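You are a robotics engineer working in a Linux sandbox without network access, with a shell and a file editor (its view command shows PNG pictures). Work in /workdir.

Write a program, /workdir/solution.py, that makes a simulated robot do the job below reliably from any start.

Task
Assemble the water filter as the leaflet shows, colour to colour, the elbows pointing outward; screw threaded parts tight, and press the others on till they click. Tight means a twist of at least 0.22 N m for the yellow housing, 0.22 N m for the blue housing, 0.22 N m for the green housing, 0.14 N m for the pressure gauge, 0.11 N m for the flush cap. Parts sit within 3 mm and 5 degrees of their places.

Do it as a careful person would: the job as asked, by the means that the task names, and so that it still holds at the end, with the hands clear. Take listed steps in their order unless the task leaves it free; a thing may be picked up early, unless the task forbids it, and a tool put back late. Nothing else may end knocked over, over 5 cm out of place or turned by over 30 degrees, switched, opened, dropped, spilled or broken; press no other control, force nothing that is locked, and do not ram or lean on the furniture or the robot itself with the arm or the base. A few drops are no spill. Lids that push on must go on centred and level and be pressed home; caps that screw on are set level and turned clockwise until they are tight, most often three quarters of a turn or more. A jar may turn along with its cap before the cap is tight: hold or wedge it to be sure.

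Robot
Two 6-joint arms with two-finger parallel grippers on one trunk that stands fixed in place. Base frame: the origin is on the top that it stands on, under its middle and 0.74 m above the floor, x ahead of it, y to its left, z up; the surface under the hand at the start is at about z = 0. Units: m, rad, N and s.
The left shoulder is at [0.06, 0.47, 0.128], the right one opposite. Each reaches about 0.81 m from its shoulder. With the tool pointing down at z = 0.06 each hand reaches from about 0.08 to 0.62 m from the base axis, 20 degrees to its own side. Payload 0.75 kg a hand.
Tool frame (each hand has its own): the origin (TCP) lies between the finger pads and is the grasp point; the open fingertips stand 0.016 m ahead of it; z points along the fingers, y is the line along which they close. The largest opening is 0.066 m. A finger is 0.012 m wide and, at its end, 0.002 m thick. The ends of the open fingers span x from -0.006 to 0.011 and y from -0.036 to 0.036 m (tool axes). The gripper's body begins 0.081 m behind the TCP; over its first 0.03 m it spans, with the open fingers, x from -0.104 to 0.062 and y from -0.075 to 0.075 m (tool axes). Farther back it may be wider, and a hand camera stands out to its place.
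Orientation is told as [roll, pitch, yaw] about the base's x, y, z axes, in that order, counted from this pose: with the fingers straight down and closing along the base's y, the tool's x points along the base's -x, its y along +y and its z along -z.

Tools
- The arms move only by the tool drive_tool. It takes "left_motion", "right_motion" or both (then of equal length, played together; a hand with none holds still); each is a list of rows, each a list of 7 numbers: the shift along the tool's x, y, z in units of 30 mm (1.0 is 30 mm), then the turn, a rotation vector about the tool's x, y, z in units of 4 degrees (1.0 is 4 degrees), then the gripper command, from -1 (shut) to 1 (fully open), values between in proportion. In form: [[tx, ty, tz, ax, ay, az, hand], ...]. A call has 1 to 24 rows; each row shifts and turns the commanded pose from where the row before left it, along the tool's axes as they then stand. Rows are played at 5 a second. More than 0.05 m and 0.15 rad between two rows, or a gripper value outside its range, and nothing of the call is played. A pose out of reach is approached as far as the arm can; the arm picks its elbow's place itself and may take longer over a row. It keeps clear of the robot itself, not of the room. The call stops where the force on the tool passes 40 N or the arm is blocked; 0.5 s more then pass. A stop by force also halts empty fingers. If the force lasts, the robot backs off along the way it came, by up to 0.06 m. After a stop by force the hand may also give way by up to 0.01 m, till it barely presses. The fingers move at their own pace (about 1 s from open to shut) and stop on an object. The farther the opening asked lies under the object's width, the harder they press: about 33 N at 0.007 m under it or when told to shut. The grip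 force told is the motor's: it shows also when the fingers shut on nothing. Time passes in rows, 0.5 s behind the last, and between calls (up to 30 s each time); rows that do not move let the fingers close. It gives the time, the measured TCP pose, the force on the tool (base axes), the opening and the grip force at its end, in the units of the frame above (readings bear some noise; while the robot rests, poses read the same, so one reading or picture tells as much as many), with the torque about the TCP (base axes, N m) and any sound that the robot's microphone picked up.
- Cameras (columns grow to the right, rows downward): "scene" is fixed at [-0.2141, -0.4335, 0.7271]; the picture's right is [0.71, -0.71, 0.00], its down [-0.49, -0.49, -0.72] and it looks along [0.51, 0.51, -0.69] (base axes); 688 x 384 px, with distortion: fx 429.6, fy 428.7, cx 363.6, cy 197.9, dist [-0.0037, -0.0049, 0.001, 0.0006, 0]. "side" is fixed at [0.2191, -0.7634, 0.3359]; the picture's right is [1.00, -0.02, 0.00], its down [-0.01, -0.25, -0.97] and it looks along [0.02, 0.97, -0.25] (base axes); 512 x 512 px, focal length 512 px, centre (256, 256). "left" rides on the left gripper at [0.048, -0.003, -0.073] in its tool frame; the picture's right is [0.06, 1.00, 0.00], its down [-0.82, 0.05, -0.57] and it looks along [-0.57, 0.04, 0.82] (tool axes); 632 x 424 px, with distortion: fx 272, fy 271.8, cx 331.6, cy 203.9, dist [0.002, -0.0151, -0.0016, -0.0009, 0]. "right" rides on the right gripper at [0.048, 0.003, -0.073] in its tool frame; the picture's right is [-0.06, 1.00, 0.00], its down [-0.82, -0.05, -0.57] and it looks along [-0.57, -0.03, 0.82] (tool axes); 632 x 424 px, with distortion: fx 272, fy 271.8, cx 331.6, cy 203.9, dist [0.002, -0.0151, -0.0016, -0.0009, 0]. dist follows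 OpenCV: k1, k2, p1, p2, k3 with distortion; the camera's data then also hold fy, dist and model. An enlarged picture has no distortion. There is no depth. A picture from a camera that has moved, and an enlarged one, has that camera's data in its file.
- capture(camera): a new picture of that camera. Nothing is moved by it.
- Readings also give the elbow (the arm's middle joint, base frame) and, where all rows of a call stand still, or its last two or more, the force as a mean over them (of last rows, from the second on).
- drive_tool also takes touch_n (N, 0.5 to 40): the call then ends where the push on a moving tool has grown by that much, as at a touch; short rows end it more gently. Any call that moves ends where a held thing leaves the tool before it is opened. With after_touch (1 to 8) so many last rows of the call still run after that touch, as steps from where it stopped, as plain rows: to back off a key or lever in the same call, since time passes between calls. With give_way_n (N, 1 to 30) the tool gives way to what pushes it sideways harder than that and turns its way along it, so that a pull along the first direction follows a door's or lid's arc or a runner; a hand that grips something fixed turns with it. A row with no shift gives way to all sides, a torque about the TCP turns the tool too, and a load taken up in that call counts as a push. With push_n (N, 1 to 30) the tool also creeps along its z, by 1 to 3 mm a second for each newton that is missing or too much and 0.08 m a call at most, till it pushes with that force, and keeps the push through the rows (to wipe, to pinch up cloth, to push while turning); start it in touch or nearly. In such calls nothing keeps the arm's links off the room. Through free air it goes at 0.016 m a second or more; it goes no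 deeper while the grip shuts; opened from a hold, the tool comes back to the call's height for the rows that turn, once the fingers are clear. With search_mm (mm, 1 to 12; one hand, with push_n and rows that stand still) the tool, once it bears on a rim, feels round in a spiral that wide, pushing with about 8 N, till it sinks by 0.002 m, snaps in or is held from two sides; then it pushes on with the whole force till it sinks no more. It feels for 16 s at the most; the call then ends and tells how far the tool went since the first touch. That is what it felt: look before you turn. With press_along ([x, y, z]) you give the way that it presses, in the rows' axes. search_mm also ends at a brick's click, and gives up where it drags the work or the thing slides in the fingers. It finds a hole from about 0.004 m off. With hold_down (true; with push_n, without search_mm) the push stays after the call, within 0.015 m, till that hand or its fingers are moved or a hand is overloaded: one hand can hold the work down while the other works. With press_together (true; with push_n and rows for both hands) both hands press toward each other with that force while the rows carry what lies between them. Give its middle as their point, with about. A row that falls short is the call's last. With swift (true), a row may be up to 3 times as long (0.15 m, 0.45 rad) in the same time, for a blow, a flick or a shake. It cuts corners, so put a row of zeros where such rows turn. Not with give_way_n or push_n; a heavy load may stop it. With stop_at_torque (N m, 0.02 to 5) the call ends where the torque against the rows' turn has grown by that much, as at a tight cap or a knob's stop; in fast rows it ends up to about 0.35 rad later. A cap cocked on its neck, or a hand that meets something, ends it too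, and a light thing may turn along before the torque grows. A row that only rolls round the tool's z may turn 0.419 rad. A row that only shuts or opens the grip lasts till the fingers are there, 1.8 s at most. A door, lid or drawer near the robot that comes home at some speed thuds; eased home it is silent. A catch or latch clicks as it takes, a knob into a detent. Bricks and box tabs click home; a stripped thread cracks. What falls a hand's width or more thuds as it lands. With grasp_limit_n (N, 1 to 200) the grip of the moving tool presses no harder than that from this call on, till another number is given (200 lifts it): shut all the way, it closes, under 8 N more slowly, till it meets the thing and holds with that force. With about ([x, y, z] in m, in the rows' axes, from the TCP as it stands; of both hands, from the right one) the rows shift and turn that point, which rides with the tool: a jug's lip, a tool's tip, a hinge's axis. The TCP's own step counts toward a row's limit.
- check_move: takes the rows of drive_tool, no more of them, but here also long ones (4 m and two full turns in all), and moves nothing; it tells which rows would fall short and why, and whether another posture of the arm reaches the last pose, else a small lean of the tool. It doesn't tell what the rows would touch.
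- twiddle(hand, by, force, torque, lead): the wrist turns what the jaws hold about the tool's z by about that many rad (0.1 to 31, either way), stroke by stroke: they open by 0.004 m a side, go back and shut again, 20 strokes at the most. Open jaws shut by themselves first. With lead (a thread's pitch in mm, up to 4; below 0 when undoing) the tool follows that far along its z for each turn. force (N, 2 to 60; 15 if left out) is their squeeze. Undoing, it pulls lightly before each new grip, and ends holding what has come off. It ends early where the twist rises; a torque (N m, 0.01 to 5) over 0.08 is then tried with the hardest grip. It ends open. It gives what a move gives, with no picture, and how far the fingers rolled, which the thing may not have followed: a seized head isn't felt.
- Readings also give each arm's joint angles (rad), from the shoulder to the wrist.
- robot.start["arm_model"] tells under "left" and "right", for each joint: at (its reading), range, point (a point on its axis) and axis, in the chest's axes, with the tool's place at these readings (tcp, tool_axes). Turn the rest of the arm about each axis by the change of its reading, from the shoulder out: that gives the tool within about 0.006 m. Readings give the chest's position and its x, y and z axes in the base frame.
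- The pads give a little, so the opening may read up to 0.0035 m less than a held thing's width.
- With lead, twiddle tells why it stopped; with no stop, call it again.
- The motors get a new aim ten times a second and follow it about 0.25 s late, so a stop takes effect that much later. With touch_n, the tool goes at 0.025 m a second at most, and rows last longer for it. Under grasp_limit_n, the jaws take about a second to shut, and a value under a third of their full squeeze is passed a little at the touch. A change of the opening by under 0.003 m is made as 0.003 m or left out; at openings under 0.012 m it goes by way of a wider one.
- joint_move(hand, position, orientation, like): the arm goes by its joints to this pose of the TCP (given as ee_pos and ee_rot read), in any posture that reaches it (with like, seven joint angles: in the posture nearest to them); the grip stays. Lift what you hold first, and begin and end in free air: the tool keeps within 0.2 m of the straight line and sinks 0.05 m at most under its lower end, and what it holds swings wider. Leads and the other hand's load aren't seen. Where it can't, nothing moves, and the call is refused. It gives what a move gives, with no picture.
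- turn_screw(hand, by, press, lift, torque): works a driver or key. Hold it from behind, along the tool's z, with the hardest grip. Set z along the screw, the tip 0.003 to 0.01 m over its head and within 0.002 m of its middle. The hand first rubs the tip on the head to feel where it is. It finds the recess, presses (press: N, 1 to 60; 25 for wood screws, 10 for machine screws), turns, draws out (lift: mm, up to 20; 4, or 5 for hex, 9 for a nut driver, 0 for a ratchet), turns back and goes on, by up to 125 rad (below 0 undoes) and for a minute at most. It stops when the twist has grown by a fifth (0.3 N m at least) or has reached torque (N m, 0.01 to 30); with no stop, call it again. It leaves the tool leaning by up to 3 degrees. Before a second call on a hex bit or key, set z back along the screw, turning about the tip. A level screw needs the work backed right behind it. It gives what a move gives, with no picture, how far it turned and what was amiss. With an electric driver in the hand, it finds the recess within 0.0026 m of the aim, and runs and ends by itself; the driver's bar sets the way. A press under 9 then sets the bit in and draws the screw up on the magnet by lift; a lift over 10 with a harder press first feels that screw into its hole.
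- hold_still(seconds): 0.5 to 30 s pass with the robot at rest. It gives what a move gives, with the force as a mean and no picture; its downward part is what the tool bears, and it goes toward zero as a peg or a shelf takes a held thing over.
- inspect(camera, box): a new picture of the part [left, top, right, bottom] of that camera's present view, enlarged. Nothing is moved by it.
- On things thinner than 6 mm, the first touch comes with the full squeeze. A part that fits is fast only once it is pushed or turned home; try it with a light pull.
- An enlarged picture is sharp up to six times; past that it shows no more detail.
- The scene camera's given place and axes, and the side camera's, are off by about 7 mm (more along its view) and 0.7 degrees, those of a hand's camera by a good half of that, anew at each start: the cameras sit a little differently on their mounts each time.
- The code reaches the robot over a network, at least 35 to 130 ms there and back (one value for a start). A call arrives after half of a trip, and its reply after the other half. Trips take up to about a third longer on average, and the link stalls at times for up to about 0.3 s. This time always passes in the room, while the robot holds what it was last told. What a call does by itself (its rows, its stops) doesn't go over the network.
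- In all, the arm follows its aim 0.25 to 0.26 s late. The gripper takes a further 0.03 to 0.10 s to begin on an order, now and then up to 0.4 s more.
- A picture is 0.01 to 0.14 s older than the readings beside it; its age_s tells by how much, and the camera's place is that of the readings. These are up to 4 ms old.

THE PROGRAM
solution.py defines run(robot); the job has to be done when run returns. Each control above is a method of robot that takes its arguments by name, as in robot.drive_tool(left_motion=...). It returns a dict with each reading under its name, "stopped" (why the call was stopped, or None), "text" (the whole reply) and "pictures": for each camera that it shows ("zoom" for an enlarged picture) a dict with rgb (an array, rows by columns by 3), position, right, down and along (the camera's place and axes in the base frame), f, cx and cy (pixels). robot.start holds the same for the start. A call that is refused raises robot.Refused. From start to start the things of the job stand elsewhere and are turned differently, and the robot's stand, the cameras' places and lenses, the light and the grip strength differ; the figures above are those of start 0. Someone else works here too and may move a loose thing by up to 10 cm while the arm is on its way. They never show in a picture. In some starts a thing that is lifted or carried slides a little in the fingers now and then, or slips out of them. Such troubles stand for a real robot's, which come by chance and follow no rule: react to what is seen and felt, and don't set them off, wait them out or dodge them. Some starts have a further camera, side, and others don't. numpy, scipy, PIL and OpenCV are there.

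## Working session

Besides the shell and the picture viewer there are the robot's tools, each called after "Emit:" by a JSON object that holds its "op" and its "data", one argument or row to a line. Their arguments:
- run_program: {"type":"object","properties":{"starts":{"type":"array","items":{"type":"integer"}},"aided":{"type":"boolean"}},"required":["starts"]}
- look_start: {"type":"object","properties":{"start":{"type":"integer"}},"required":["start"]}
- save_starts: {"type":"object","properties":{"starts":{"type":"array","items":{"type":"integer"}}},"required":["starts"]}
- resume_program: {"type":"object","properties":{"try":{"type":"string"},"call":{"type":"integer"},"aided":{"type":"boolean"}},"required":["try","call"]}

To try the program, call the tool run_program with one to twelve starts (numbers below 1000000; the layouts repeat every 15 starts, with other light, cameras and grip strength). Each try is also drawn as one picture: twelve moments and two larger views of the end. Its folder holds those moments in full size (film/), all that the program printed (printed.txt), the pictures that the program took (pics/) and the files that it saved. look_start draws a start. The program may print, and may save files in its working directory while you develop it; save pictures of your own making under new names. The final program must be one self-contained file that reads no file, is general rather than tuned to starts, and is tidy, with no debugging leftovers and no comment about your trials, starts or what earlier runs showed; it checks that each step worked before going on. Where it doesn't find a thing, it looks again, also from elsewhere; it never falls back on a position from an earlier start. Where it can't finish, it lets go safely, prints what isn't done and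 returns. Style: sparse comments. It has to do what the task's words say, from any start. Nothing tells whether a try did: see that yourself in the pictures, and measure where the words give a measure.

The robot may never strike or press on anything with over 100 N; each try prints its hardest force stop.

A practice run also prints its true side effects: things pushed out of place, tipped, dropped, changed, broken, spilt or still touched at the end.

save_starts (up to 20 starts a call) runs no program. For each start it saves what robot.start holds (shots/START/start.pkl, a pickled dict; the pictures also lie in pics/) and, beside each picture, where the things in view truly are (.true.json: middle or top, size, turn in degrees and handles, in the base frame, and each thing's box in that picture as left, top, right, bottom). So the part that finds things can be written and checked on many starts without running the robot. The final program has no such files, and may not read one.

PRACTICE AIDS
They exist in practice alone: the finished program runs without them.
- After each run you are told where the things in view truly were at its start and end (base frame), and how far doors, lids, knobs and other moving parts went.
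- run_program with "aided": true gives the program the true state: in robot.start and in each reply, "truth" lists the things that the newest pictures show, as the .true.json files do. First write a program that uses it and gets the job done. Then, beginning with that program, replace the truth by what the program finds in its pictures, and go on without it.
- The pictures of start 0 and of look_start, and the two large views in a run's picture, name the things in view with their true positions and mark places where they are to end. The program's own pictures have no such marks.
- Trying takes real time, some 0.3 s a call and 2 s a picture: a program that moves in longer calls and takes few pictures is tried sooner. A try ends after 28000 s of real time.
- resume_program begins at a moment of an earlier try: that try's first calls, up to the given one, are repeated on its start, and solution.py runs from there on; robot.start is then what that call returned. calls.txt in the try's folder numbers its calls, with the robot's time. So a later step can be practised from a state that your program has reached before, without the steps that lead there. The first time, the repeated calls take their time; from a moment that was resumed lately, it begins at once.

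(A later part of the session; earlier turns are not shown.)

Emit:
{"op": "run_program", "data": {
  "starts": [136,137,138,139,140,141,142,143,144,145,146,147]
}}

```text
start 136: the program ran to its end; ended at 1687 s after 1030 calls; force stops 0; side effects: none; picture: runs/105_start136/film.png
truly, at the start (base frame, m): seal ring middle [0.421, 0.106, 0.029], turned -91.0 degrees; seal ring middle [0.42, 0.018, 0.029], turned -91.0 degrees; seal ring middle [0.418, -0.07, 0.029], turned -91.0 degrees; yellow cartridge middle [0.438, 0.328, 0.05], turned -97.0 degrees; yellow housing middle [0.426, -0.273, 0.063], turned -107.0 degrees; vent cap middle [0.155, -0.08, 0.009], turned -75.0 degrees; blue cartridge middle [0.344, 0.391, 0.05], turned -95.0 degrees; blue housing middle [0.437, -0.164, 0.063], turned -84.0 degrees; vent cap middle [0.148, -0.19, 0.009], turned -118.0 degrees; green cartridge middle [0.448, 0.265, 0.05], turned -92.0 degrees; green housing middle [0.318, -0.204, 0.063], turned -99.0 degrees; vent cap middle [0.189, -0.236, 0.009], turned -116.0 degrees; orange elbow middle [0.354, 0.271, 0.019], turned 154.0 degrees; teal elbow middle [0.318, 0.33, 0.019], turned -18.0 degrees; tap grip middle [0.153, 0.207, 0.015], turned -31.0 degrees; pressure gauge middle [0.202, 0.346, 0.016], turned -88.0 degrees
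truly, at the end (base frame, m): seal ring middle [0.313, 0.132, 0.038], turned -139.0 degrees; seal ring middle [0.311, 0.04, 0.038], turned -155.0 degrees; seal ring middle [0.311, -0.051, 0.038], turned -35.0 degrees; yellow cartridge middle [0.312, 0.132, 0.086], turned -81.0 degrees; yellow housing middle [0.312, 0.132, 0.103], turned 124.0 degrees; vent cap middle [0.312, 0.132, 0.165], turned -59.0 degrees; blue cartridge middle [0.312, 0.04, 0.086], turned -139.0 degrees; blue housing middle [0.312, 0.04, 0.103], turned 125.0 degrees; vent cap middle [0.312, 0.04, 0.165], turned -134.0 degrees; green cartridge middle [0.312, -0.052, 0.086], turned -166.0 degrees; green housing middle [0.312, -0.052, 0.103], turned 64.0 degrees; vent cap middle [0.312, -0.052, 0.165], turned -104.0 degrees; orange elbow middle [0.24, 0.17, 0.055], turned -91.0 degrees; teal elbow middle [0.239, -0.09, 0.055], turned -91.0 degrees; tap grip middle [0.24, 0.102, 0.051], turned 91.0 degrees; pressure gauge middle [0.24, 0.04, 0.052], turned 30.0 degrees
vent cap on the green housing: it is not where it was
The filter is assembled.

start 137: the program ran to its end; ended at 2022 s after 1255 calls; force stops 0; side effects: none; picture: runs/105_start137/film.png
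truly, at the start (base frame, m): seal ring middle [0.428, 0.116, 0.029], turned -91.0 degrees; seal ring middle [0.426, 0.028, 0.029], turned -91.0 degrees; seal ring middle [0.425, -0.06, 0.029], turned -91.0 degrees; yellow cartridge middle [0.397, 0.316, 0.05], turned -78.0 degrees; yellow housing middle [0.453, -0.302, 0.063], turned -56.0 degrees; vent cap middle [0.216, -0.155, 0.009], turned -74.0 degrees; blue cartridge middle [0.488, 0.315, 0.05], turned -90.0 degrees; blue housing middle [0.408, -0.178, 0.063], turned -106.0 degrees; vent cap middle [0.164, -0.188, 0.009], turned -54.0 degrees; green cartridge middle [0.471, 0.259, 0.05], turned -76.0 degrees; green housing middle [0.31, -0.196, 0.063], turned -79.0 degrees; vent cap middle [0.295, -0.311, 0.009], turned -70.0 degrees; orange elbow middle [0.406, 0.228, 0.019], turned 157.0 degrees; teal elbow middle [0.312, 0.316, 0.019], turned 3.0 degrees; tap grip middle [0.228, 0.239, 0.015], turned -12.0 degrees; pressure gauge middle [0.146, 0.249, 0.016], turned -79.0 degrees
truly, at the end (base frame, m): seal ring middle [0.312, 0.133, 0.038], turned -141.0 degrees; seal ring middle [0.312, 0.041, 0.038], turned -155.0 degrees; seal ring middle [0.31, -0.051, 0.038], turned -35.0 degrees; yellow cartridge middle [0.312, 0.132, 0.086], turned -109.0 degrees; yellow housing middle [0.312, 0.132, 0.103], turned -171.0 degrees; vent cap middle [0.312, 0.132, 0.164], turned -44.0 degrees; blue cartridge middle [0.311, 0.04, 0.086], turned -45.0 degrees; blue housing middle [0.311, 0.04, 0.103], turned 118.0 degrees; vent cap middle [0.311, 0.04, 0.165], turned -50.0 degrees; green cartridge middle [0.31, -0.052, 0.086], turned -137.0 degrees; green housing middle [0.31, -0.052, 0.103], turned 84.0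 degrees; vent cap middle [0.31, -0.052, 0.165], turned -56.0 degrees; orange elbow middle [0.24, 0.171, 0.055], turned -92.0 degrees; teal elbow middle [0.237, -0.089, 0.055], turned -93.0 degrees; tap grip middle [0.24, 0.103, 0.051], turned 90.0 degrees; pressure gauge middle [0.239, 0.041, 0.052], turned 38.0 degrees
flush cap: the hand was stopped
flush cap: the hand was stopped
The filter is assembled.

start 138: the program ran to its end; ended at 1801 s after 1097 calls; force stops 0; side effects: none; picture: runs/105_start138/film.png
truly, at the start (base frame, m): seal ring middle [0.407, 0.071, 0.029], turned -89.0 degrees; seal ring middle [0.409, -0.017, 0.029], turned -89.0 degrees; seal ring middle [0.41, -0.105, 0.029], turned -89.0 degrees; yellow cartridge middle [0.378, 0.265, 0.05], turned -91.0 degrees; yellow housing middle [0.448, -0.307, 0.063], turned -109.0 degrees; vent cap middle [0.196, -0.171, 0.009], turned -98.0 degrees; blue cartridge middle [0.511, 0.38, 0.05], turned -69.0 degrees; blue housing middle [0.409, -0.188, 0.063], turned -98.0 degrees; vent cap middle [0.153, -0.207, 0.009], turned -81.0 degrees; green cartridge middle [0.411, 0.198, 0.05], turned -87.0 degrees; green housing middle [0.309, -0.214, 0.063], turned -106.0 degrees; vent cap middle [0.15, -0.283, 0.009], turned -118.0 degrees; orange elbow middle [0.418, 0.143, 0.019], turned 178.0 degrees; teal elbow middle [0.313, 0.256, 0.019], turned -33.0 degrees; tap grip middle [0.227, 0.265, 0.015], turned 19.0 degrees; pressure gauge middle [0.158, 0.226, 0.016], turned -91.0 degrees
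truly, at the end (base frame, m): seal ring middle [0.313, 0.132, 0.038], turned -145.0 degrees; seal ring middle [0.313, 0.041, 0.038], turned -27.0 degrees; seal ring middle [0.313, -0.052, 0.038], turned -36.0 degrees; yellow cartridge middle [0.312, 0.133, 0.086], turned -104.0 degrees; yellow housing middle [0.312, 0.133, 0.103], turned 122.0 degrees; vent cap middle [0.312, 0.133, 0.165], turned -68.0 degrees; blue cartridge middle [0.312, 0.041, 0.086], turned -112.0 degrees; blue housing middle [0.312, 0.041, 0.103], turned 128.0 degrees; vent cap middle [0.312, 0.041, 0.165], turned -96.0 degrees; green cartridge middle [0.312, -0.051, 0.086], turned -140.0 degrees; green housing middle [0.312, -0.051, 0.103], turned 41.0 degrees; vent cap middle [0.312, -0.051, 0.165], turned -117.0 degrees; orange elbow middle [0.24, 0.171, 0.055], turned -90.0 degrees; teal elbow middle [0.24, -0.089, 0.055], turned -91.0 degrees; tap grip middle [0.24, 0.103, 0.051], turned 90.0 degrees; pressure gauge middle [0.24, 0.041, 0.052], turned 31.0 degrees
green housing: the hand was stopped
The filter is assembled.

start 139: the program ran to its end; ended at 1721 s after 1022 calls; force stops 0; side effects: none; picture: runs/105_start139/film.png
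truly, at the start (base frame, m): seal ring middle [0.445, 0.124, 0.029], turned -93.0 degrees; seal ring middle [0.44, 0.036, 0.029], turned -93.0 degrees; seal ring middle [0.436, -0.052, 0.029], turned -93.0 degrees; yellow cartridge middle [0.516, 0.308, 0.05], turned -56.0 degrees; yellow housing middle [0.413, -0.29, 0.063], turned -59.0 degrees; vent cap middle [0.178, -0.155, 0.009], turned -88.0 degrees; blue cartridge middle [0.382, 0.419, 0.05], turned -112.0 degrees; blue housing middle [0.435, -0.158, 0.063], turned -64.0 degrees; vent cap middle [0.207, -0.216, 0.009], turned -75.0 degrees; green cartridge middle [0.403, 0.246, 0.05], turned -118.0 degrees; green housing middle [0.311, -0.192, 0.063], turned -85.0 degrees; vent cap middle [0.149, -0.273, 0.009], turned -57.0 degrees; orange elbow middle [0.337, 0.238, 0.019], turned 174.0 degrees; teal elbow middle [0.273, 0.341, 0.019], turned -7.0 degrees; tap grip middle [0.209, 0.29, 0.015], turned 27.0 degrees; pressure gauge middle [0.144, 0.337, 0.016], turned -117.0 degrees
truly, at the end (base frame, m): seal ring middle [0.313, 0.133, 0.038], turned -139.0 degrees; seal ring middle [0.312, 0.04, 0.038], turned -154.0 degrees; seal ring middle [0.312, -0.052, 0.038], turned -37.0 degrees; yellow cartridge middle [0.312, 0.132, 0.086], turned -87.0 degrees; yellow housing middle [0.312, 0.132, 0.103], turned 140.0 degrees; vent cap middle [0.312, 0.132, 0.165], turned -74.0 degrees; blue cartridge middle [0.312, 0.04, 0.086], turned -161.0 degrees; blue housing middle [0.312, 0.04, 0.103], turned 146.0 degrees; vent cap middle [0.312, 0.04, 0.165], turned -75.0 degrees; green cartridge middle [0.311, -0.052, 0.086], turned -177.0 degrees; green housing middle [0.311, -0.052, 0.103], turned 78.0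 degrees; vent cap middle [0.311, -0.052, 0.165], turned -58.0 degrees; orange elbow middle [0.24, 0.17, 0.055], turned -88.0 degrees; teal elbow middle [0.239, -0.09, 0.055], turned -90.0 degrees; tap grip middle [0.24, 0.102, 0.051], turned 91.0 degrees; pressure gauge middle [0.24, 0.04, 0.052], turned 132.0 degrees
The filter is assembled.

start 140: the program ran to its end; ended at 1715 s after 1027 calls; force stops 0; side effects: none; picture: runs/105_start140/film.png
truly, at the start (base frame, m): seal ring middle [0.415, 0.117, 0.029], turned -88.0 degrees; seal ring middle [0.417, 0.029, 0.029], turned -88.0 degrees; seal ring middle [0.42, -0.059, 0.029], turned -88.0 degrees; yellow cartridge middle [0.425, 0.337, 0.05], turned -86.0 degrees; yellow housing middle [0.499, -0.182, 0.063], turned -95.0 degrees; vent cap middle [0.139, -0.113, 0.009], turned -117.0 degrees; blue cartridge middle [0.31, 0.397, 0.05], turned -74.0 degrees; blue housing middle [0.41, -0.219, 0.063], turned -107.0 degrees; vent cap middle [0.324, -0.239, 0.009], turned -59.0 degrees; green cartridge middle [0.421, 0.244, 0.05], turned -66.0 degrees; green housing middle [0.313, -0.175, 0.063], turned -112.0 degrees; vent cap middle [0.181, -0.253, 0.009], turned -55.0 degrees; orange elbow middle [0.316, 0.299, 0.019], turned -176.0 degrees; teal elbow middle [0.199, 0.328, 0.019], turned 18.0 degrees; tap grip middle [0.344, 0.241, 0.015], turned 7.0 degrees; pressure gauge middle [0.158, 0.221, 0.016], turned -63.0 degrees
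truly, at the end (base frame, m): seal ring middle [0.313, 0.133, 0.038], turned -155.0 degrees; seal ring middle [0.312, 0.041, 0.038], turned -157.0 degrees; seal ring middle [0.311, -0.052, 0.038], turned -29.0 degrees; yellow cartridge middle [0.312, 0.132, 0.087], turned -131.0 degrees; yellow housing middle [0.312, 0.132, 0.103], turned 109.0 degrees; vent cap middle [0.312, 0.132, 0.165], turned -83.0 degrees; blue cartridge middle [0.312, 0.04, 0.086], turned -117.0 degrees; blue housing middle [0.312, 0.04, 0.103], turned 91.0 degrees; vent cap middle [0.312, 0.04, 0.165], turned -43.0 degrees; green cartridge middle [0.311, -0.052, 0.086], turned -127.0 degrees; green housing middle [0.311, -0.052, 0.103], turned 52.0 degrees; vent cap middle [0.311, -0.052, 0.165], turned -55.0 degrees; orange elbow middle [0.24, 0.171, 0.055], turned -89.0 degrees; teal elbow middle [0.238, -0.089, 0.055], turned -91.0 degrees; tap grip middle [0.24, 0.103, 0.051], turned 90.0 degrees; pressure gauge middle [0.24, 0.041, 0.052], turned 53.0 degrees
The filter is assembled.

start 141: the program ran to its end; ended at 1618 s after 1053 calls; force stops 0; side effects: none; picture: runs/105_start141/film.png
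truly, at the start (base frame, m): seal ring middle [0.422, 0.154, 0.029], turned -77.0 degrees; seal ring middle [0.442, 0.068, 0.029], turned -77.0 degrees; seal ring middle [0.461, -0.018, 0.029], turned -77.0 degrees; yellow cartridge middle [0.403, 0.361, 0.05], turned -109.0 degrees; yellow housing middle [0.545, -0.158, 0.063], turned -74.0 degrees; vent cap middle [0.154, -0.083, 0.009], turned -65.0 degrees; blue cartridge middle [0.264, 0.342, 0.05], turned -124.0 degrees; blue housing middle [0.454, -0.214, 0.063], turned -113.0 degrees; vent cap middle [0.368, -0.246, 0.009], turned -98.0 degrees; green cartridge middle [0.484, 0.233, 0.05], turned -83.0 degrees; green housing middle [0.337, -0.183, 0.063], turned -62.0 degrees; vent cap middle [0.24, -0.167, 0.009], turned -70.0 degrees; orange elbow middle [0.307, 0.28, 0.019], turned -157.0 degrees; teal elbow middle [0.413, 0.257, 0.019], turned 25.0 degrees; tap grip middle [0.16, 0.16, 0.015], turned 11.0 degrees; pressure gauge middle [0.131, 0.238, 0.016], turned -120.0 degrees
truly, at the end (base frame, m): seal ring middle [0.313, 0.134, 0.038], turned -146.0 degrees; seal ring middle [0.311, 0.041, 0.038], turned -155.0 degrees; seal ring middle [0.311, -0.051, 0.038], turned -25.0 degrees; yellow cartridge middle [0.312, 0.133, 0.086], turned -155.0 degrees; yellow housing middle [0.312, 0.133, 0.103], turned 157.0 degrees; vent cap middle [0.312, 0.133, 0.165], turned -50.0 degrees; blue cartridge middle [0.312, 0.041, 0.086], turned -155.0 degrees; blue housing middle [0.312, 0.041, 0.103], turned 111.0 degrees; vent cap middle [0.311, -0.051, 0.165], turned -67.0 degrees; green cartridge middle [0.311, -0.051, 0.086], turned -158.0 degrees; green housing middle [0.311, -0.051, 0.103], turned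 101.0 degrees; vent cap middle [0.312, 0.041, 0.165], turned -69.0 degrees; orange elbow middle [0.24, 0.172, 0.055], turned -89.0 degrees; teal elbow middle [0.239, -0.088, 0.055], turned -89.0 degrees; tap grip middle [0.24, 0.104, 0.051], turned 90.0 degrees; pressure gauge middle [0.24, 0.042, 0.052], turned -3.0 degrees
The filter is assembled.

start 142: the program ran to its end; ended at 1551 s after 1004 calls; force stops 0; side effects: none; picture: runs/105_start142/film.png
truly, at the start (base frame, m): seal ring middle [0.442, 0.184, 0.029], turned -85.0 degrees; seal ring middle [0.449, 0.096, 0.029], turned -85.0 degrees; seal ring middle [0.456, 0.009, 0.029], turned -85.0 degrees; yellow cartridge middle [0.384, 0.266, 0.05], turned -100.0 degrees; yellow housing middle [0.409, -0.278, 0.063], turned -113.0 degrees; vent cap middle [0.161, -0.107, 0.009], turned -109.0 degrees; blue cartridge middle [0.501, 0.378, 0.05], turned -117.0 degrees; blue housing middle [0.483, -0.098, 0.063], turned -79.0 degrees; vent cap middle [0.179, -0.238, 0.009], turned -94.0 degrees; green cartridge middle [0.456, 0.267, 0.05], turned -74.0 degrees; green housing middle [0.35, -0.172, 0.063], turned -111.0 degrees; vent cap middle [0.304, -0.31, 0.009], turned -127.0 degrees; orange elbow middle [0.32, 0.277, 0.019], turned 165.0 degrees; teal elbow middle [0.324, 0.355, 0.019], turned -9.0 degrees; tap grip middle [0.218, 0.266, 0.015], turned 10.0 degrees; pressure gauge middle [0.106, 0.29, 0.016], turned -117.0 degrees
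truly, at the end (base frame, m): seal ring middle [0.311, 0.133, 0.038], turned -145.0 degrees; seal ring middle [0.311, -0.051, 0.038], turned -144.0 degrees; seal ring middle [0.312, 0.04, 0.038], turned -151.0 degrees; yellow cartridge middle [0.312, 0.133, 0.086], turned -143.0 degrees; yellow housing middle [0.312, 0.133, 0.103], turned 125.0 degrees; vent cap middle [0.312, 0.133, 0.165], turned -78.0 degrees; blue cartridge middle [0.311, 0.041, 0.086], turned -160.0 degrees; blue housing middle [0.311, 0.041, 0.103], turned 115.0 degrees; vent cap middle [0.311, 0.041, 0.165], turned -93.0 degrees; green cartridge middle [0.311, -0.051, 0.086], turned -131.0 degrees; green housing middle [0.311, -0.051, 0.103], turned 52.0 degrees; vent cap middle [0.311, -0.051, 0.165], turned -95.0 degrees; orange elbow middle [0.24, 0.171, 0.055], turned -90.0 degrees; teal elbow middle [0.239, -0.089, 0.055], turned -90.0 degrees; tap grip middle [0.24, 0.103, 0.051], turned 92.0 degrees; pressure gauge middle [0.239, 0.041, 0.052], turned -31.0 degrees
The filter is assembled.

start 143: the program ran to its end; ended at 1752 s after 1048 calls; force stops 0; side effects: none; picture: runs/105_start143/film.png
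truly, at the start (base frame, m): seal ring middle [0.422, 0.083, 0.029], turned -94.0 degrees; seal ring middle [0.415, -0.005, 0.029], turned -94.0 degrees; seal ring middle [0.409, -0.092, 0.029], turned -94.0 degrees; yellow cartridge middle [0.39, 0.348, 0.05], turned -54.0 degrees; yellow housing middle [0.449, -0.277, 0.063], turned -111.0 degrees; vent cap middle [0.196, -0.196, 0.009], turned -91.0 degrees; blue cartridge middle [0.435, 0.418, 0.05], turned -114.0 degrees; blue housing middle [0.409, -0.193, 0.063], turned -79.0 degrees; vent cap middle [0.191, -0.155, 0.009], turned -111.0 degrees; green cartridge middle [0.444, 0.162, 0.05], turned -84.0 degrees; green housing middle [0.321, -0.217, 0.063], turned -85.0 degrees; vent cap middle [0.244, -0.198, 0.009], turned -75.0 degrees; orange elbow middle [0.324, 0.252, 0.019], turned -177.0 degrees; teal elbow middle [0.458, 0.253, 0.019], turned -23.0 degrees; tap grip middle [0.138, 0.156, 0.015], turned 24.0 degrees; pressure gauge middle [0.15, 0.347, 0.016], turned -99.0 degrees
truly, at the end (base frame, m): seal ring middle [0.312, 0.133, 0.038], turned -142.0 degrees; seal ring middle [0.312, 0.041, 0.038], turned -154.0 degrees; seal ring middle [0.312, -0.05, 0.038], turned -35.0 degrees; yellow cartridge middle [0.312, 0.133, 0.087], turned -70.0 degrees; yellow housing middle [0.312, 0.133, 0.103], turned 105.0 degrees; vent cap middle [0.312, 0.041, 0.165], turned -92.0 degrees; blue cartridge middle [0.312, 0.041, 0.086], turned -159.0 degrees; blue housing middle [0.312, 0.041, 0.103], turned 130.0 degrees; vent cap middle [0.312, 0.133, 0.165], turned -52.0 degrees; green cartridge middle [0.312, -0.051, 0.086], turned -143.0 degrees; green housing middle [0.312, -0.051, 0.103], turned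 80.0 degrees; vent cap middle [0.312, -0.051, 0.165], turned -58.0 degrees; orange elbow middle [0.239, 0.171, 0.055], turned -88.0 degrees; teal elbow middle [0.24, -0.089, 0.055], turned -90.0 degrees; tap grip middle [0.24, 0.103, 0.051], turned 91.0 degrees; pressure gauge middle [0.24, 0.041, 0.052], turned -153.0 degrees
vent cap on the blue housing: it is not where it was
The filter is assembled.

start 144: the program ran to its end; ended at 1670 s after 1040 calls; force stops 0; side effects: none; picture: runs/105_start144/film.png
truly, at the start (base frame, m): seal ring middle [0.469, 0.162, 0.029], turned -97.0 degrees; seal ring middle [0.459, 0.074, 0.029], turned -97.0 degrees; seal ring middle [0.449, -0.013, 0.029], turned -97.0 degrees; yellow cartridge middle [0.433, 0.334, 0.05], turned -84.0 degrees; yellow housing middle [0.41, -0.27, 0.063], turned -71.0 degrees; vent cap middle [0.137, -0.116, 0.009], turned -97.0 degrees; blue cartridge middle [0.523, 0.296, 0.05], turned -95.0 degrees; blue housing middle [0.423, -0.12, 0.063], turned -73.0 degrees; vent cap middle [0.262, -0.245, 0.009], turned -114.0 degrees; green cartridge middle [0.402, 0.262, 0.05], turned -98.0 degrees; green housing middle [0.324, -0.21, 0.063], turned -106.0 degrees; vent cap middle [0.212, -0.286, 0.009], turned -60.0 degrees; orange elbow middle [0.331, 0.255, 0.019], turned -173.0 degrees; teal elbow middle [0.354, 0.352, 0.019], turned -14.0 degrees; tap grip middle [0.136, 0.164, 0.015], turned -12.0 degrees; pressure gauge middle [0.177, 0.255, 0.016], turned -67.0 degrees
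truly, at the end (base frame, m): seal ring middle [0.311, -0.052, 0.038], turned -140.0 degrees; seal ring middle [0.312, 0.131, 0.038], turned -140.0 degrees; seal ring middle [0.312, 0.04, 0.038], turned -154.0 degrees; yellow cartridge middle [0.312, 0.132, 0.086], turned -115.0 degrees; yellow housing middle [0.312, 0.132, 0.103], turned 145.0 degrees; vent cap middle [0.312, 0.132, 0.165], turned -83.0 degrees; blue cartridge middle [0.312, 0.04, 0.086], turned -140.0 degrees; blue housing middle [0.312, 0.04, 0.103], turned 122.0 degrees; vent cap middle [0.312, 0.04, 0.165], turned -98.0 degrees; green cartridge middle [0.312, -0.052, 0.086], turned -156.0 degrees; green housing middle [0.312, -0.052, 0.103], turned 57.0 degrees; vent cap middle [0.312, -0.052, 0.165], turned -45.0 degrees; orange elbow middle [0.24, 0.17, 0.055], turned -88.0 degrees; teal elbow middle [0.239, -0.09, 0.055], turned -91.0 degrees; tap grip middle [0.24, 0.102, 0.051], turned 89.0 degrees; pressure gauge middle [0.24, 0.04, 0.052], turned 35.0 degrees
The filter is assembled.

start 145: the program ran to its end; ended at 864 s after 531 calls; force stops 0; side effects: none; picture: runs/105_start145/film.png
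truly, at the start (base frame, m): seal ring middle [0.433, 0.15, 0.029], turned -97.0 degrees; seal ring middle [0.422, 0.063, 0.029], turned -97.0 degrees; seal ring middle [0.412, -0.025, 0.029], turned -97.0 degrees; yellow cartridge middle [0.464, 0.27, 0.05], turned -82.0 degrees; yellow housing middle [0.452, -0.29, 0.063], turned -73.0 degrees; vent cap middle [0.131, -0.096, 0.009], turned -127.0 degrees; blue cartridge middle [0.412, 0.405, 0.05], turned -122.0 degrees; blue housing middle [0.411, -0.2, 0.063], turned -108.0 degrees; vent cap middle [0.287, -0.232, 0.009], turned -113.0 degrees; green cartridge middle [0.387, 0.237, 0.05], turned -90.0 degrees; green housing middle [0.306, -0.173, 0.063], turned -83.0 degrees; vent cap middle [0.128, -0.303, 0.009], turned -87.0 degrees; orange elbow middle [0.32, 0.239, 0.019], turned -176.0 degrees; teal elbow middle [0.318, 0.344, 0.019], turned -19.0 degrees; tap grip middle [0.158, 0.273, 0.015], turned -27.0 degrees; pressure gauge middle [0.232, 0.326, 0.016], turned -91.0 degrees
truly, at the end (base frame, m): seal ring middle [0.312, 0.133, 0.038], turned -139.0 degrees; seal ring middle [0.313, 0.04, 0.038], turned -152.0 degrees; seal ring middle [0.313, -0.053, 0.038], turned -25.0 degrees; yellow cartridge middle [0.312, 0.132, 0.086], turned -111.0 degrees; yellow housing middle [0.353, -0.579, 0.027], turned -64.0 degrees; vent cap middle [0.131, -0.096, 0.009], turned -127.0 degrees; blue cartridge middle [0.312, 0.04, 0.086], turned -164.0 degrees; blue housing middle [0.411, -0.2, 0.063], turned -108.0 degrees; vent cap middle [0.287, -0.232, 0.009], turned -113.0 degrees; green cartridge middle [0.312, -0.052, 0.086], turned -152.0 degrees; green housing middle [0.306, -0.173, 0.063], turned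 -83.0 degrees; vent cap middle [0.128, -0.303, 0.009], turned -87.0 degrees; orange elbow middle [0.32, 0.239, 0.019], turned -176.0 degrees; teal elbow middle [0.318, 0.344, 0.019], turned -19.0 degrees; tap grip middle [0.158, 0.273, 0.015], turned -27.0 degrees; pressure gauge middle [0.232, 0.326, 0.016], turned -91.0 degrees
yellow housing: the hand was stopped
yellow housing: it was not found
yellow housing: it was not found
yellow housing: it was not found
yellow housing: it was not found
yellow housing: it was not found
Not done: yellow housing, blue housing, green housing, vent cap on the yellow housing, vent cap on the blue housing, vent cap on the green housing, flush cap, pressure gauge, tap grip, orange elbow, teal elbow

start 146: the program ran to its end; ended at 1759 s after 1096 calls; force stops 0; side effects: none; picture: runs/105_start146/film.png
truly, at the start (base frame, m): seal ring middle [0.417, 0.123, 0.029], turned -76.0 degrees; seal ring middle [0.438, 0.037, 0.029], turned -76.0 degrees; seal ring middle [0.459, -0.048, 0.029], turned -76.0 degrees; yellow cartridge middle [0.504, 0.203, 0.05], turned -103.0 degrees; yellow housing middle [0.51, -0.256, 0.063], turned -69.0 degrees; vent cap middle [0.297, -0.182, 0.009], turned -77.0 degrees; blue cartridge middle [0.48, 0.348, 0.05], turned -106.0 degrees; blue housing middle [0.463, -0.146, 0.063], turned -63.0 degrees; vent cap middle [0.289, -0.236, 0.009], turned -114.0 degrees; green cartridge middle [0.444, 0.224, 0.05], turned -72.0 degrees; green housing middle [0.37, -0.222, 0.063], turned -118.0 degrees; vent cap middle [0.204, -0.166, 0.009], turned -70.0 degrees; orange elbow middle [0.357, 0.248, 0.019], turned -151.0 degrees; teal elbow middle [0.376, 0.367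, 0.019], turned 9.0 degrees; tap grip middle [0.218, 0.286, 0.015], turned -31.0 degrees; pressure gauge middle [0.111, 0.269, 0.016], turned -75.0 degrees
truly, at the end (base frame, m): seal ring middle [0.311, 0.132, 0.038], turned -140.0 degrees; seal ring middle [0.311, 0.04, 0.038], turned -156.0 degrees; seal ring middle [0.312, -0.051, 0.038], turned -36.0 degrees; yellow cartridge middle [0.312, 0.133, 0.086], turned -138.0 degrees; yellow housing middle [0.312, 0.133, 0.103], turned 161.0 degrees; vent cap middle [0.312, 0.133, 0.165], turned -31.0 degrees; blue cartridge middle [0.312, 0.041, 0.086], turned -151.0 degrees; blue housing middle [0.312, 0.041, 0.103], turned 162.0 degrees; vent cap middle [0.312, -0.051, 0.165], turned -99.0 degrees; green cartridge middle [0.312, -0.051, 0.086], turned -146.0 degrees; green housing middle [0.312, -0.051, 0.103], turned 45.0 degrees; vent cap middle [0.312, 0.041, 0.165], turned -68.0 degrees; orange elbow middle [0.24, 0.171, 0.055], turned -89.0 degrees; teal elbow middle [0.24, -0.089, 0.055], turned -91.0 degrees; tap grip middle [0.24, 0.103, 0.051], turned 91.0 degrees; pressure gauge middle [0.24, 0.041, 0.052], turned 42.0 degrees
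The filter is assembled.

start 147: the program ran to its end; ended at 1773 s after 1044 calls; force stops 0; side effects: none; picture: runs/105_start147/film.png
truly, at the start (base frame, m): seal ring middle [0.407, 0.108, 0.029], turned -84.0 degrees; seal ring middle [0.416, 0.02, 0.029], turned -84.0 degrees; seal ring middle [0.425, -0.068, 0.029], turned -84.0 degrees; yellow cartridge middle [0.387, 0.294, 0.05], turned -90.0 degrees; yellow housing middle [0.501, -0.281, 0.063], turned -108.0 degrees; vent cap middle [0.113, -0.05, 0.009], turned -96.0 degrees; blue cartridge middle [0.45, 0.347, 0.05], turned -78.0 degrees; blue housing middle [0.409, -0.157, 0.063], turned -79.0 degrees; vent cap middle [0.199, -0.168, 0.009], turned -110.0 degrees; green cartridge middle [0.442, 0.234, 0.05], turned -120.0 degrees; green housing middle [0.31, -0.216, 0.063], turned -112.0 degrees; vent cap middle [0.148, -0.158, 0.009], turned -81.0 degrees; orange elbow middle [0.264, 0.307, 0.019], turned -178.0 degrees; teal elbow middle [0.301, 0.383, 0.019], turned -7.0 degrees; tap grip middle [0.32, 0.244, 0.015], turned 16.0 degrees; pressure gauge middle [0.141, 0.196, 0.016], turned -112.0 degrees
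truly, at the end (base frame, m): seal ring middle [0.312, 0.134, 0.038], turned -141.0 degrees; seal ring middle [0.312, 0.041, 0.038], turned -156.0 degrees; seal ring middle [0.311, -0.05, 0.038], turned -36.0 degrees; yellow cartridge middle [0.312, 0.133, 0.086], turned -89.0 degrees; yellow housing middle [0.312, 0.133, 0.103], turned 103.0 degrees; vent cap middle [0.312, 0.133, 0.165], turned -65.0 degrees; blue cartridge middle [0.311, 0.041, 0.086], turned -121.0 degrees; blue housing middle [0.311, 0.041, 0.103], turned 116.0 degrees; vent cap middle [0.311, 0.041, 0.165], turned -125.0 degrees; green cartridge middle [0.311, -0.051, 0.086], turned -176.0 degrees; green housing middle [0.311, -0.051, 0.103], turned 50.0 degrees; vent cap middle [0.311, -0.051, 0.165], turned -98.0 degrees; orange elbow middle [0.24, 0.171, 0.055], turned -90.0 degrees; teal elbow middle [0.239, -0.089, 0.055], turned -89.0 degrees; tap grip middle [0.24, 0.103, 0.051], turned 90.0 degrees; pressure gauge middle [0.239, 0.041, 0.052], turned 7.0 degrees
teal elbow: it is not where it was
The filter is assembled.
```

View /workdir/runs/105_start145/film.png

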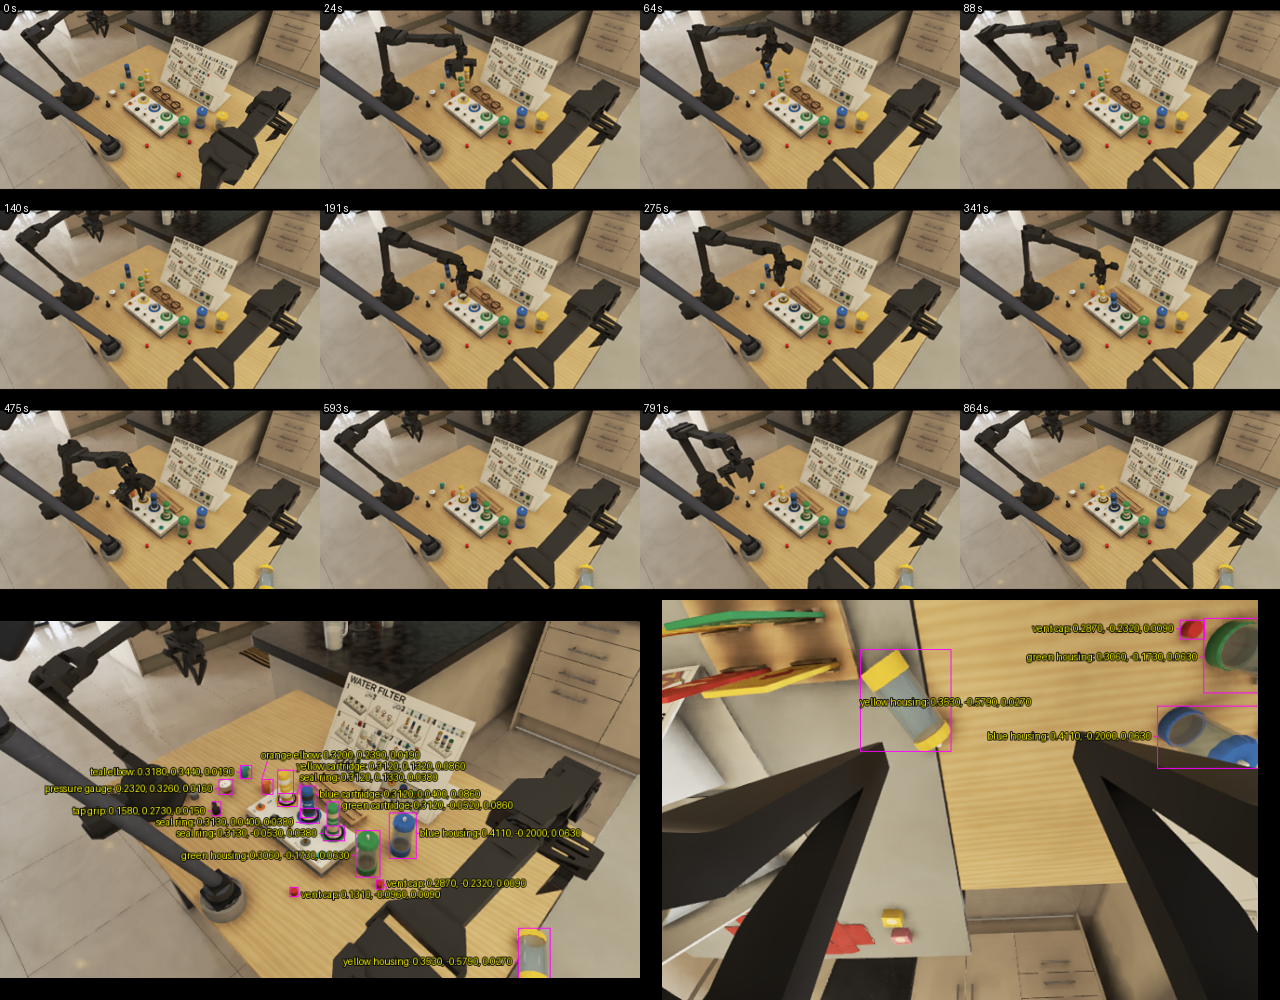

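```bash
cd /workdir; cat src/55_survey.py src/60_bench.py; awk '/joint_move/{ if (p) print prev" | "$0; p=1; prev=$0; next } {p=0}' runs/105_start145/calls.txt
```

```text
class Survey:
    """Several views laid over each other on level planes, where a part shows as its cross-section."""
    CELL = 0.002
    XS, YS = np.arange(-0.11, 0.76, CELL), np.arange(-0.56, 0.62, CELL)
    GRID = lattice(XS, YS, [0]).reshape(len(XS), len(YS), 3)

    def __init__(self, views):
        self.views = views

    def footprint(self, boxes, margin=0.0):
        cells = np.zeros(self.GRID.shape[:2], bool)
        for box in boxes:
            cells |= Space([], [box]).gaps(self.GRID.reshape(-1, 3) + Z * box[0].p[2]).reshape(cells.shape) < margin
        return cells

    def plane(self, colour, height):
        total, weights = 0, 1.0
        for view in self.views:
            corner = self.GRID[0, 0] + Z * height - view.pose.p
            H = view.pose.R.T @ np.array([Y * self.CELL, X * self.CELL, corner]).T
            H[:2] = view.focal[:, None] * H[:2] + view.centre[:, None] * H[2]
            layers = np.dstack([view.classes[colour], 255 * (1 - view.hidden)])
            seen = cv2.warpPerspective(layers, H, self.GRID.shape[1::-1], flags=cv2.WARP_INVERSE_MAP | cv2.INTER_LINEAR)
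            x, y = self.XS[:, None] - view.pose.p[0], self.YS - view.pose.p[1]
            ahead = x * view.pose.R[0, 2] + y * view.pose.R[1, 2] + corner[2] * view.pose.R[2, 2] > 0
            weight = ahead * (seen[..., 1] > 250) / (x ** 2 + y ** 2 + corner[2] ** 2) ** 2
            total, weights = total + weight * seen[..., 0], weights + weight
        return np.float32(total / weights / 255)

    def matches(self, colour, heights, inside, span, yaws, cells):
        """The places and turns that fit a body's cross-sections, best first, with their scores."""
        planes = [self.plane(colour, height) for height in heights]
        steps = np.arange(-int(span / self.CELL) - 6, int(span / self.CELL) + 7) * self.CELL
        patch = lattice(steps, steps, [0]).reshape(len(steps), -1, 3)
        score, best_yaw, found = np.zeros(cells.shape, np.float32), np.zeros(cells.shape), []
        for yaw in yaws:
            cores = np.uint8([inside(patch @ turn(Z * yaw) + Z * height) for height in heights])
            gaps = np.array([cv2.distanceTransform(1 - core, cv2.DIST_L2, 3) for core in cores])
            rims = (gaps > 1.5) & (gaps < 5)
            kernels = np.float32(cores / cores.sum() - rims / rims.sum())
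            match = sum(cv2.filter2D(plane, -1, kernel) for plane, kernel in zip(planes, kernels))
            better = cells & (match > score)
            score[better], best_yaw[better] = match[better], yaw
        for _ in range(3):
            cell = np.unravel_index(score.argmax(), score.shape)
            found.append((float(score[cell]), Pose(self.GRID[cell], turn(Z * best_yaw[cell]))))
            cv2.circle(score, (int(cell[1]), int(cell[0])), int(span / self.CELL), 0, -1)
        return found

    def places(self, shape, rest, floor, cells):
        """Where a part may be resting in a given way."""
        def inside(points):
            local = rest.inv(points - Z * floor)
            return shape.contains(local) & ~(face_down & shape.contains(local - Z * 0.005))

        face_down = shape is GAUGE and rest.tilt > 3
        level = rest(shape.middle)[2] - 0.002 * face_down if rest.tilt else shape.level
        levels = level * (np.linspace(0.2, 1.8, 6) if shape is RING and rest.tilt else np.ones(1))
        span = max(shape.span, shape.height / 2 * np.sin(rest.tilt))
        found = self.matches(shape.colour, floor + levels, inside, span, shape.turns(rest, np.pi / 18), cells)
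        return [(score, pose.moved(Z * floor), rest) for score, pose in found]


class Bench:
    """What is known of the work place, and the looking that keeps it so."""
    SIGHT = unit(np.array([0, -0.3, 1]))
    BEARINGS = [(0, 0.2, 0.26), (1.3, 0.1, 0.2), (0.6, 0.55, 0.18), (0, 0, 0.17),
                (-0.6, 0.55, 0.18), (-1.3, 0.1, 0.2), (-0.5, -0.2, 0.24)]
    SIGHTS = [(0.12, 0.12, 0, 0), (0.3, 0.2, 0, -0.2), (0.36, 0.02, 0, 0.1), (0.5, 0.14, 0, 0.1),
              (0.6, 0.05, 0.5, 0.5), (0.48, 0.36, 0, 0), (0.36, 0.3, 1.2, 0), (0.26, 0.38, 0, -0.2),
              (0.12, 0.3, 0, -0.2), (-0.02, 0.26, 0, -0.1), (0.2, 0.25, -1.2, 0)]
    SURROUNDINGS = [solid(Pose(Y * y), (-1, -0.2, 0), (1, 0.2, 0.2)) for y in (-0.77, 0.82)]

    def __init__(self, robot, names):
        self.robot = robot
        self.arms = [Arm(robot, side) for side in SIDES]
        for arm, partner in zip(self.arms, self.arms[::-1]):
            arm.partner = partner
        self.calibration = Calibration(self.arms)
        self.parts, self.leaflet, self.rack = [Part(name) for name in names], None, None
        self.rounds, self.surveyed, self.mishaps = -1, False, []

    @property
    def manifold(self):
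        return self.calibration.manifold

    def body(self):
        """The mast and the arms' feet, with most of the margin that the robot keeps to them."""
        bases = [Pose(arm.chain.shoulder * [1, 1, 0]) for arm in self.arms]
        feet = [post(base, radius, 0, top) for base in bases for radius, top in ((0.098, 0.078), (0.058, 0.135))]
        feet += [solid(base, (-0.22, -0.07, 0), (0, 0.07, 0.078)) for base in bases]
        return [post(Pose(X * 0.012, turn(-Y * 0.3)), 0.02, 0, 0.8), post(Pose(), 0.04, 0, 0.07), *feet]

    def deck(self):
        return solid(self.manifold, (-0.098, -0.152, 0), (0.046, 0.152, DECK))

    def necks(self, radius, low, high):
        return [post(self.manifold @ Pose((*place, 0)), radius, low, high) for place in NECKS.values()]

    def shelf(self):
        return solid(self.rack, (-0.135, -0.026, 0), (0.135, 0.026, RACK))

    def space(self, without=(), more=()):
        floors = [solid(Pose(), (-1, -1, -0.1), (1, 1, 0))]
        others = [*self.body(), *more]
        if not self.surveyed:
            others.append(solid(Pose(), (-1, -1, 0), (1, 1, 0.135)))
        if self.manifold:
            floors.append(self.deck())
            floors += self.necks(0.022, DECK, DECK + NECK)
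            floors += [post(self.manifold @ Pose((*place, DECK)), 0.004, 0, 0.013) for place in PORTS.values()]
        if self.rack:
            floors.append(self.shelf())
        if self.leaflet:
            others.append(solid(self.leaflet @ Pose(R=turn(Y * np.pi / 6)), (0, -0.22, 0), (0.15, 0.22, 0.3)))
        for part in self.parts:
            if part.pose and part not in without:
                (floors if part.seat or part.shape is RING else others).extend(part.solids)
        return Space(floors, others)

    def on_rack(self, pose):
        return bool(self.rack) and pose.tilt < 0.2 and (np.abs(self.rack.inv(pose.p) - Z * RACK) < (0.14, 0.03, 0.012)).all()

    def travel(self, arm, goal, without=(), load=np.zeros((0, 3))):
        for attempt in range(4):
            near = norm(goal.p - arm.tool.p) < 0.012 and norm(goal.R - arm.tool.R) < 0.1
            points = np.r_[load, hand_points(max(arm.width, arm.opening))]
            way = arm.line(goal) if near else self.space(without).route(arm, goal, points)
            if not arm.follow(way) and attempt or norm(goal.p - arm.tool.p) < 0.004:
                break
        if norm(goal.p - arm.tool.p) > 0.008:
            arm.start_over()
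            raise Unreachable('the hand does not get there')

    def park(self, arm):
        home = Pose(arm.chain.shoulder + [0.24, 0.02 * arm.sign, 0.17], DOWN)
        if norm(home.p - arm.tool.p) > 0.03:
            self.travel(arm, home)

    def use(self, arm):
        self.park(arm.partner)

    def viewpoint(self, arm, target, yaw, lean, height):
        """A pose at about that height from which the hand's camera sees the target; yaw counts from the arm's direction."""
        R, space = tool_axes(bearing(target - arm.chain.shoulder) + yaw, lean), self.space(more=self.SURROUNDINGS)
        for raised in height + np.arange(0, 0.2, 0.02):
            sight = R @ arm.mount.R @ self.SIGHT
            camera = R @ arm.mount.p
            pose = arm.within_reach(Pose(target + sight * (raised + camera[2] - target[2]) / sight[2] - camera, R), target)
            if pose and arm.chain.stretch(arm.joints_for(pose)) > 0.11 and space.clearance(pose, hand_points(MAX_OPEN)) > 0.025:
                return pose
        raise Unreachable('no room for the camera')

    def picture(self, arm, subject=None):
        """The fingers are masked, except where they serve as the backdrop of a coloured part between them."""
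        view = View(self.robot.capture(camera=arm.side)['pictures'][arm.side], arm.white)
        view.pose = arm.tool @ arm.mount
        if not subject or subject.shape.colour in ('black', 'grey', 'plain'):
            hide_fingers(view, arm)
        return view

    def calibrate(self, arm, view, guess):
        balance_on_deck(view, guess)
        fit = Fit(view, lambda eye: DISCS, guess, [0.01] * 3 + [0.05] * 3, (10, 5, 2, 2), view.pose.p)
        if fit.count < 90 or fit.share < 0.5:
            return False
        arm.white, camera = view.white, fit.pose.inv @ view.pose
        self.calibration.add(arm, camera, fit.information)
        view.pose = self.manifold @ camera
        return True

    def look(self, arm, target, yaw, lean, height):
        """A picture of a place; None where the hand can't get in front of it."""
        try:
            self.travel(arm, self.viewpoint(arm, np.array(target), yaw * arm.sign, lean, height))
        except Unreachable:
            return None
        return self.picture(arm)

    def overviews(self):
        for name in ('scene', 'side'):
            if name in self.robot.start['pictures']:
                yield View(self.robot.capture(camera=name)['pictures'][name])
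        for arm in self.arms:
            for x, y in ((0.28, 0.03), (0.16, 0.1), (0.42, 0.1), (0.3, 0.22)):
                yield self.look(arm, (x, y * arm.sign, DECK), 0, 0, 0.27)
            self.park(arm)

    def start_up(self):
        if self.rounds >= 0:
            return
        for arm in self.arms:
            self.park(arm)
        found = next(filter(None, map(search_manifold, filter(None, self.overviews()))), None)
        if not found:
            raise Trouble('the manifold was not found')
        self.calibration.manifold = Pose(found.p * [1, 1, 0], turn(Z * bearing(found.R[:, 0])))
        for arm in self.arms:
            self.use(arm)
            known = 0
            for yaw, lean, height in self.BEARINGS * 2:
                target = self.manifold((-0.03, 0.04 * arm.sign, DECK))
                view = known < len(self.BEARINGS) and self.look(arm, target, yaw, lean, height)
                guess = view and (self.manifold if known >= 2 else search_manifold(view))
                known += bool(guess) and self.calibrate(arm, view, guess)
            if known < 4:
                raise Trouble(f'the {arm.side} camera does not make out the manifold')

    def survey(self):
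        """Looks over the whole table with both hands and finds the loose parts anew."""
        for arm in self.arms:
            self.park(arm)
        self.rounds += 1
        views, self.surveyed = [], False
        for arm in self.arms:
            self.use(arm)
            arm.fix = np.zeros(6)
            for x, y, yaw, lean in self.SIGHTS:
                views.append(self.look(arm, (x, y * arm.sign, 0.03), yaw + 0.3 * np.sin(2.2 * self.rounds), lean, 0.25))
        survey = Survey([view for view in views if view])
        self.follow_manifold(survey)
        table = np.pad(~survey.footprint([*self.body(), self.deck()], 0.004)[12:-12, 12:-12], 12)
        self.find_leaflet(survey, table)
        if self.leaflet:
            table &= ~survey.footprint([solid(self.leaflet, (0, -0.215, 0), (0.3, 0.215, 0))], 0.004)
        self.find_standing(survey, table)
        self.surveyed = True
        for part, places in [(part, self.find_stray(part, survey, table)) for part in self.parts if not part.pose]:
            best = (0.33, None)
            for _, spot, rest in places:
                if best[0] < (0.65 if part.shape is RING else 0.54):
                    best = max(best, self.study(part, spot, rest), key=first_item)
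            part.pose = best[1]

    def follow_manifold(self, survey):
        """Finds the manifold anew and, if it has moved, takes the parts on it along."""
        def white(points):
            gaps = Space([], [self.deck(), *self.necks(0.034, 0, DECK)])
            inside = gaps.gaps(self.manifold(points.reshape(-1, 3) - Z * 0.01)) < 0
            return (inside.sum(1) == 1).reshape(points.shape[:2])

        near = np.linalg.norm((survey.GRID - self.manifold.p)[..., :2], axis=-1) < 0.13
        yaws = bearing(self.manifold.R[:, 0]) + np.arange(-0.8, 0.81, 0.04)
        rough = survey.matches('plain', [DECK], white, 0.19, yaws, near)[0][1]
        trials = [[Fit(view, lambda eye: DISCS, guess, [0.006, 0.006, 1e-4, 1e-4, 1e-4, 0.04]) for view in survey.views]
                  for guess in (self.manifold, rough.moved(Z * self.manifold.p[2]))]
        fits = [fit for fit in max(trials, key=lambda fits: sum(fit.count for fit in fits)) if fit.count > 60 and fit.share > 0.3]
        shift = np.median([fit.pose.minus(self.manifold) for fit in fits], 0) if len(fits) > 2 else np.zeros(6)
        log('manifold', shift * 1000, len(fits), rough.minus(self.manifold) * 1000)
        if norm(shift[:2]) + 0.12 * abs(shift[5]) > 0.0025:
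            moved = self.manifold.nudged(shift) @ self.manifold.inv
            self.calibration.manifold = moved @ self.manifold
            for part in self.parts:
                if part.on_manifold:
                    part.pose = moved @ part.pose

    def find_leaflet(self, survey, table):
        def strip(points):
            return (np.abs(points - X * 0.03) < (0.03, 0.21, 1)).all(-1)

        if not self.leaflet:
            behind = table & (survey.GRID[..., 0] > self.manifold.p[0])
            score, foot = survey.matches('plain', [0.002], strip, 0.23, np.arange(-0.6, 0.61, 0.03), behind)[0]
            log('leaflet', score, foot.p, bearing(foot.R[:, 0]))
            self.leaflet = foot if score > 0.25 else None

    def find_standing(self, survey, table):
        """Finds the parts as they were laid out; later on, forgets those that have left their places."""
        cells = table.copy()
        for part in self.parts:
            if part.seat or self.rounds and not part.pose:
                continue
            shape, known = part.shape, part.pose
            near = np.linalg.norm((survey.GRID - known.p)[..., :2], axis=-1) < 0.007 if known else cells
            score, pose, _ = survey.places(shape, Pose(), part.floor if known else RACK * (shape is RING), near)[0]
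            log('found', part.name, score, pose.p * 1000)
            needed = 0.27 if shape is RING else 0.68 if shape.period > np.pi and not known else 0.45
            if score > needed and (known or pose).tilt < 0.1:
                part.pose = known or pose
            elif part.on_manifold and shape is not RING:
                spot = Pose((*part.middle[:2], part.floor))
                score, pose = self.study(part, spot, spot.inv @ known)
                part.pose = pose if score > 0.33 else None
            else:
                part.pose = None
            part.threaded = part.threaded and bool(part.pose) and norm(part.pose.p - known.p) < 0.006
            if part.pose:
                cells &= ~survey.footprint(part.solids, 0.004)
        rings = np.array([part.pose.p for part in self.parts if part.shape is RING and part.pose and not part.seat])
        if not self.rounds and len(rings) > 1:
            middle = rings.mean(0)
            self.rack = Pose(middle * [1, 1, 0], turn(Z * bearing(np.linalg.svd(rings - middle)[2][0])))

    def find_stray(self, part, survey, table):
        """A part's likeliest places, in any posture, on table, rack, manifold and housings; it is put at the first."""
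        shape = part.shape
        others = [p for p in self.parts if p.pose and (shape is not RING or p.shape.colour == 'black')]
        others = [p for p in others if not p.seat or p.shape.colour == shape.colour and p.shape.height >= shape.height]
        free = ~survey.footprint([box for other in others for box in other.solids], 0.002)
        free &= ~survey.footprint(self.body(), 0.003 + shape.radius)
        tops = [self.deck(), *([self.shelf()] if self.rack else [])]
        tops += [p.solids[0] for p in self.parts if p.seat and p.shape.height > 0.12]
        built = [box for other in self.parts if other.seat and other.shape is not RING for box in other.solids]
        floors = [(0, table)]
        for frame, half, radius in tops:
            floor = frame.p[2] + half[2]
            taken = survey.footprint([box for box in built if box[0].p[2] > floor], 0.6 * shape.radius)
            floors.append((floor, survey.footprint([(frame, half, radius)]) & ~taken))
        if shape is RING:
            floors.append((RACK, table))
        elif shape.height > 0.05:
            floors.append((DECK + 0.012, survey.footprint(self.necks(0.012, 0, DECK))))
        found = [place for floor, cells in floors for rest in shape.rests
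                 for place in survey.places(shape, rest, floor, cells & free)]
        places = []
        for score, spot, rest in sorted(found, key=first_item, reverse=True):
            if score > (0.22 if shape is RING else 0.3) and all(norm(other.p - spot.p) > 0.02 for _, other, _ in places):
                log('stray', part.name, score, spot.p * 1000)
                places.append((score, spot, rest))
                part.pose = part.pose or spot @ rest
        return places[:7]

    def study(self, part, spot, likely):
        """Makes out from close by how a part rests at a spot; gives how well that fits, and the pose."""
        shape, arm = part.shape, min(self.arms, key=lambda arm: norm(arm.chain.shoulder - spot.p))
        part.pose = spot @ likely
        self.use(arm)
        sights = ((0, 0.5), (1.4, 0.45), (2.4, 0.2), (0, -0.2), (-1.4, 0.45))
        height = spot.p[2] + 0.07 + shape.height / 2
        views = [view for view in (self.look(arm, part.middle, yaw, lean, height) for yaw, lean in sights) if view]
        if len(views) < 2:
            return 0, None
        rise = 0.004 if part.on_manifold else 0.001
        spread = [0.005, 0.005, 0.005, 0.2, 0.2, 1e-4] if shape is RING else [0.005, 0.005, rise, 1e-4, 1e-4, 0.25]
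        trials = []
        for _ in range(2):
            guesses = [spot @ Pose(R=turn(Z * yaw)) @ rest for rest in shape.rests for yaw in shape.turns(rest, np.pi / 6)]
            trials += [[Fit(view, shape, guess, spread, (10, 5, 2), guess(shape.middle)) for view in views] for guess in guesses]
            best = max(trials, key=lambda fits: sum(fit.count * fit.share for fit in fits))
            fits = sorted(best, key=lambda fit: -fit.count * fit.share)
            spot = Pose((*fits[0].pose(shape.middle)[:2], spot.p[2]), turn(Z * bearing(fits[0].pose.R[:, 2])))
        log('study', [(f.count, round(f.share, 2)) for f in fits], fits and fits[0].pose(shape.middle) * 1000, fits and np.degrees(fits[0].pose.tilt), tr(part.name))
        dump('study%d' % SPY.n, views)
        witness = fits[len(fits) // 2 if shape is RING else 1]
        return witness.share * (witness.count >= 25), fits[0].pose
1 0.8 s joint_move | 2 1.7 s joint_move
291 470.5 s joint_move | 292 471.4 s joint_move
```

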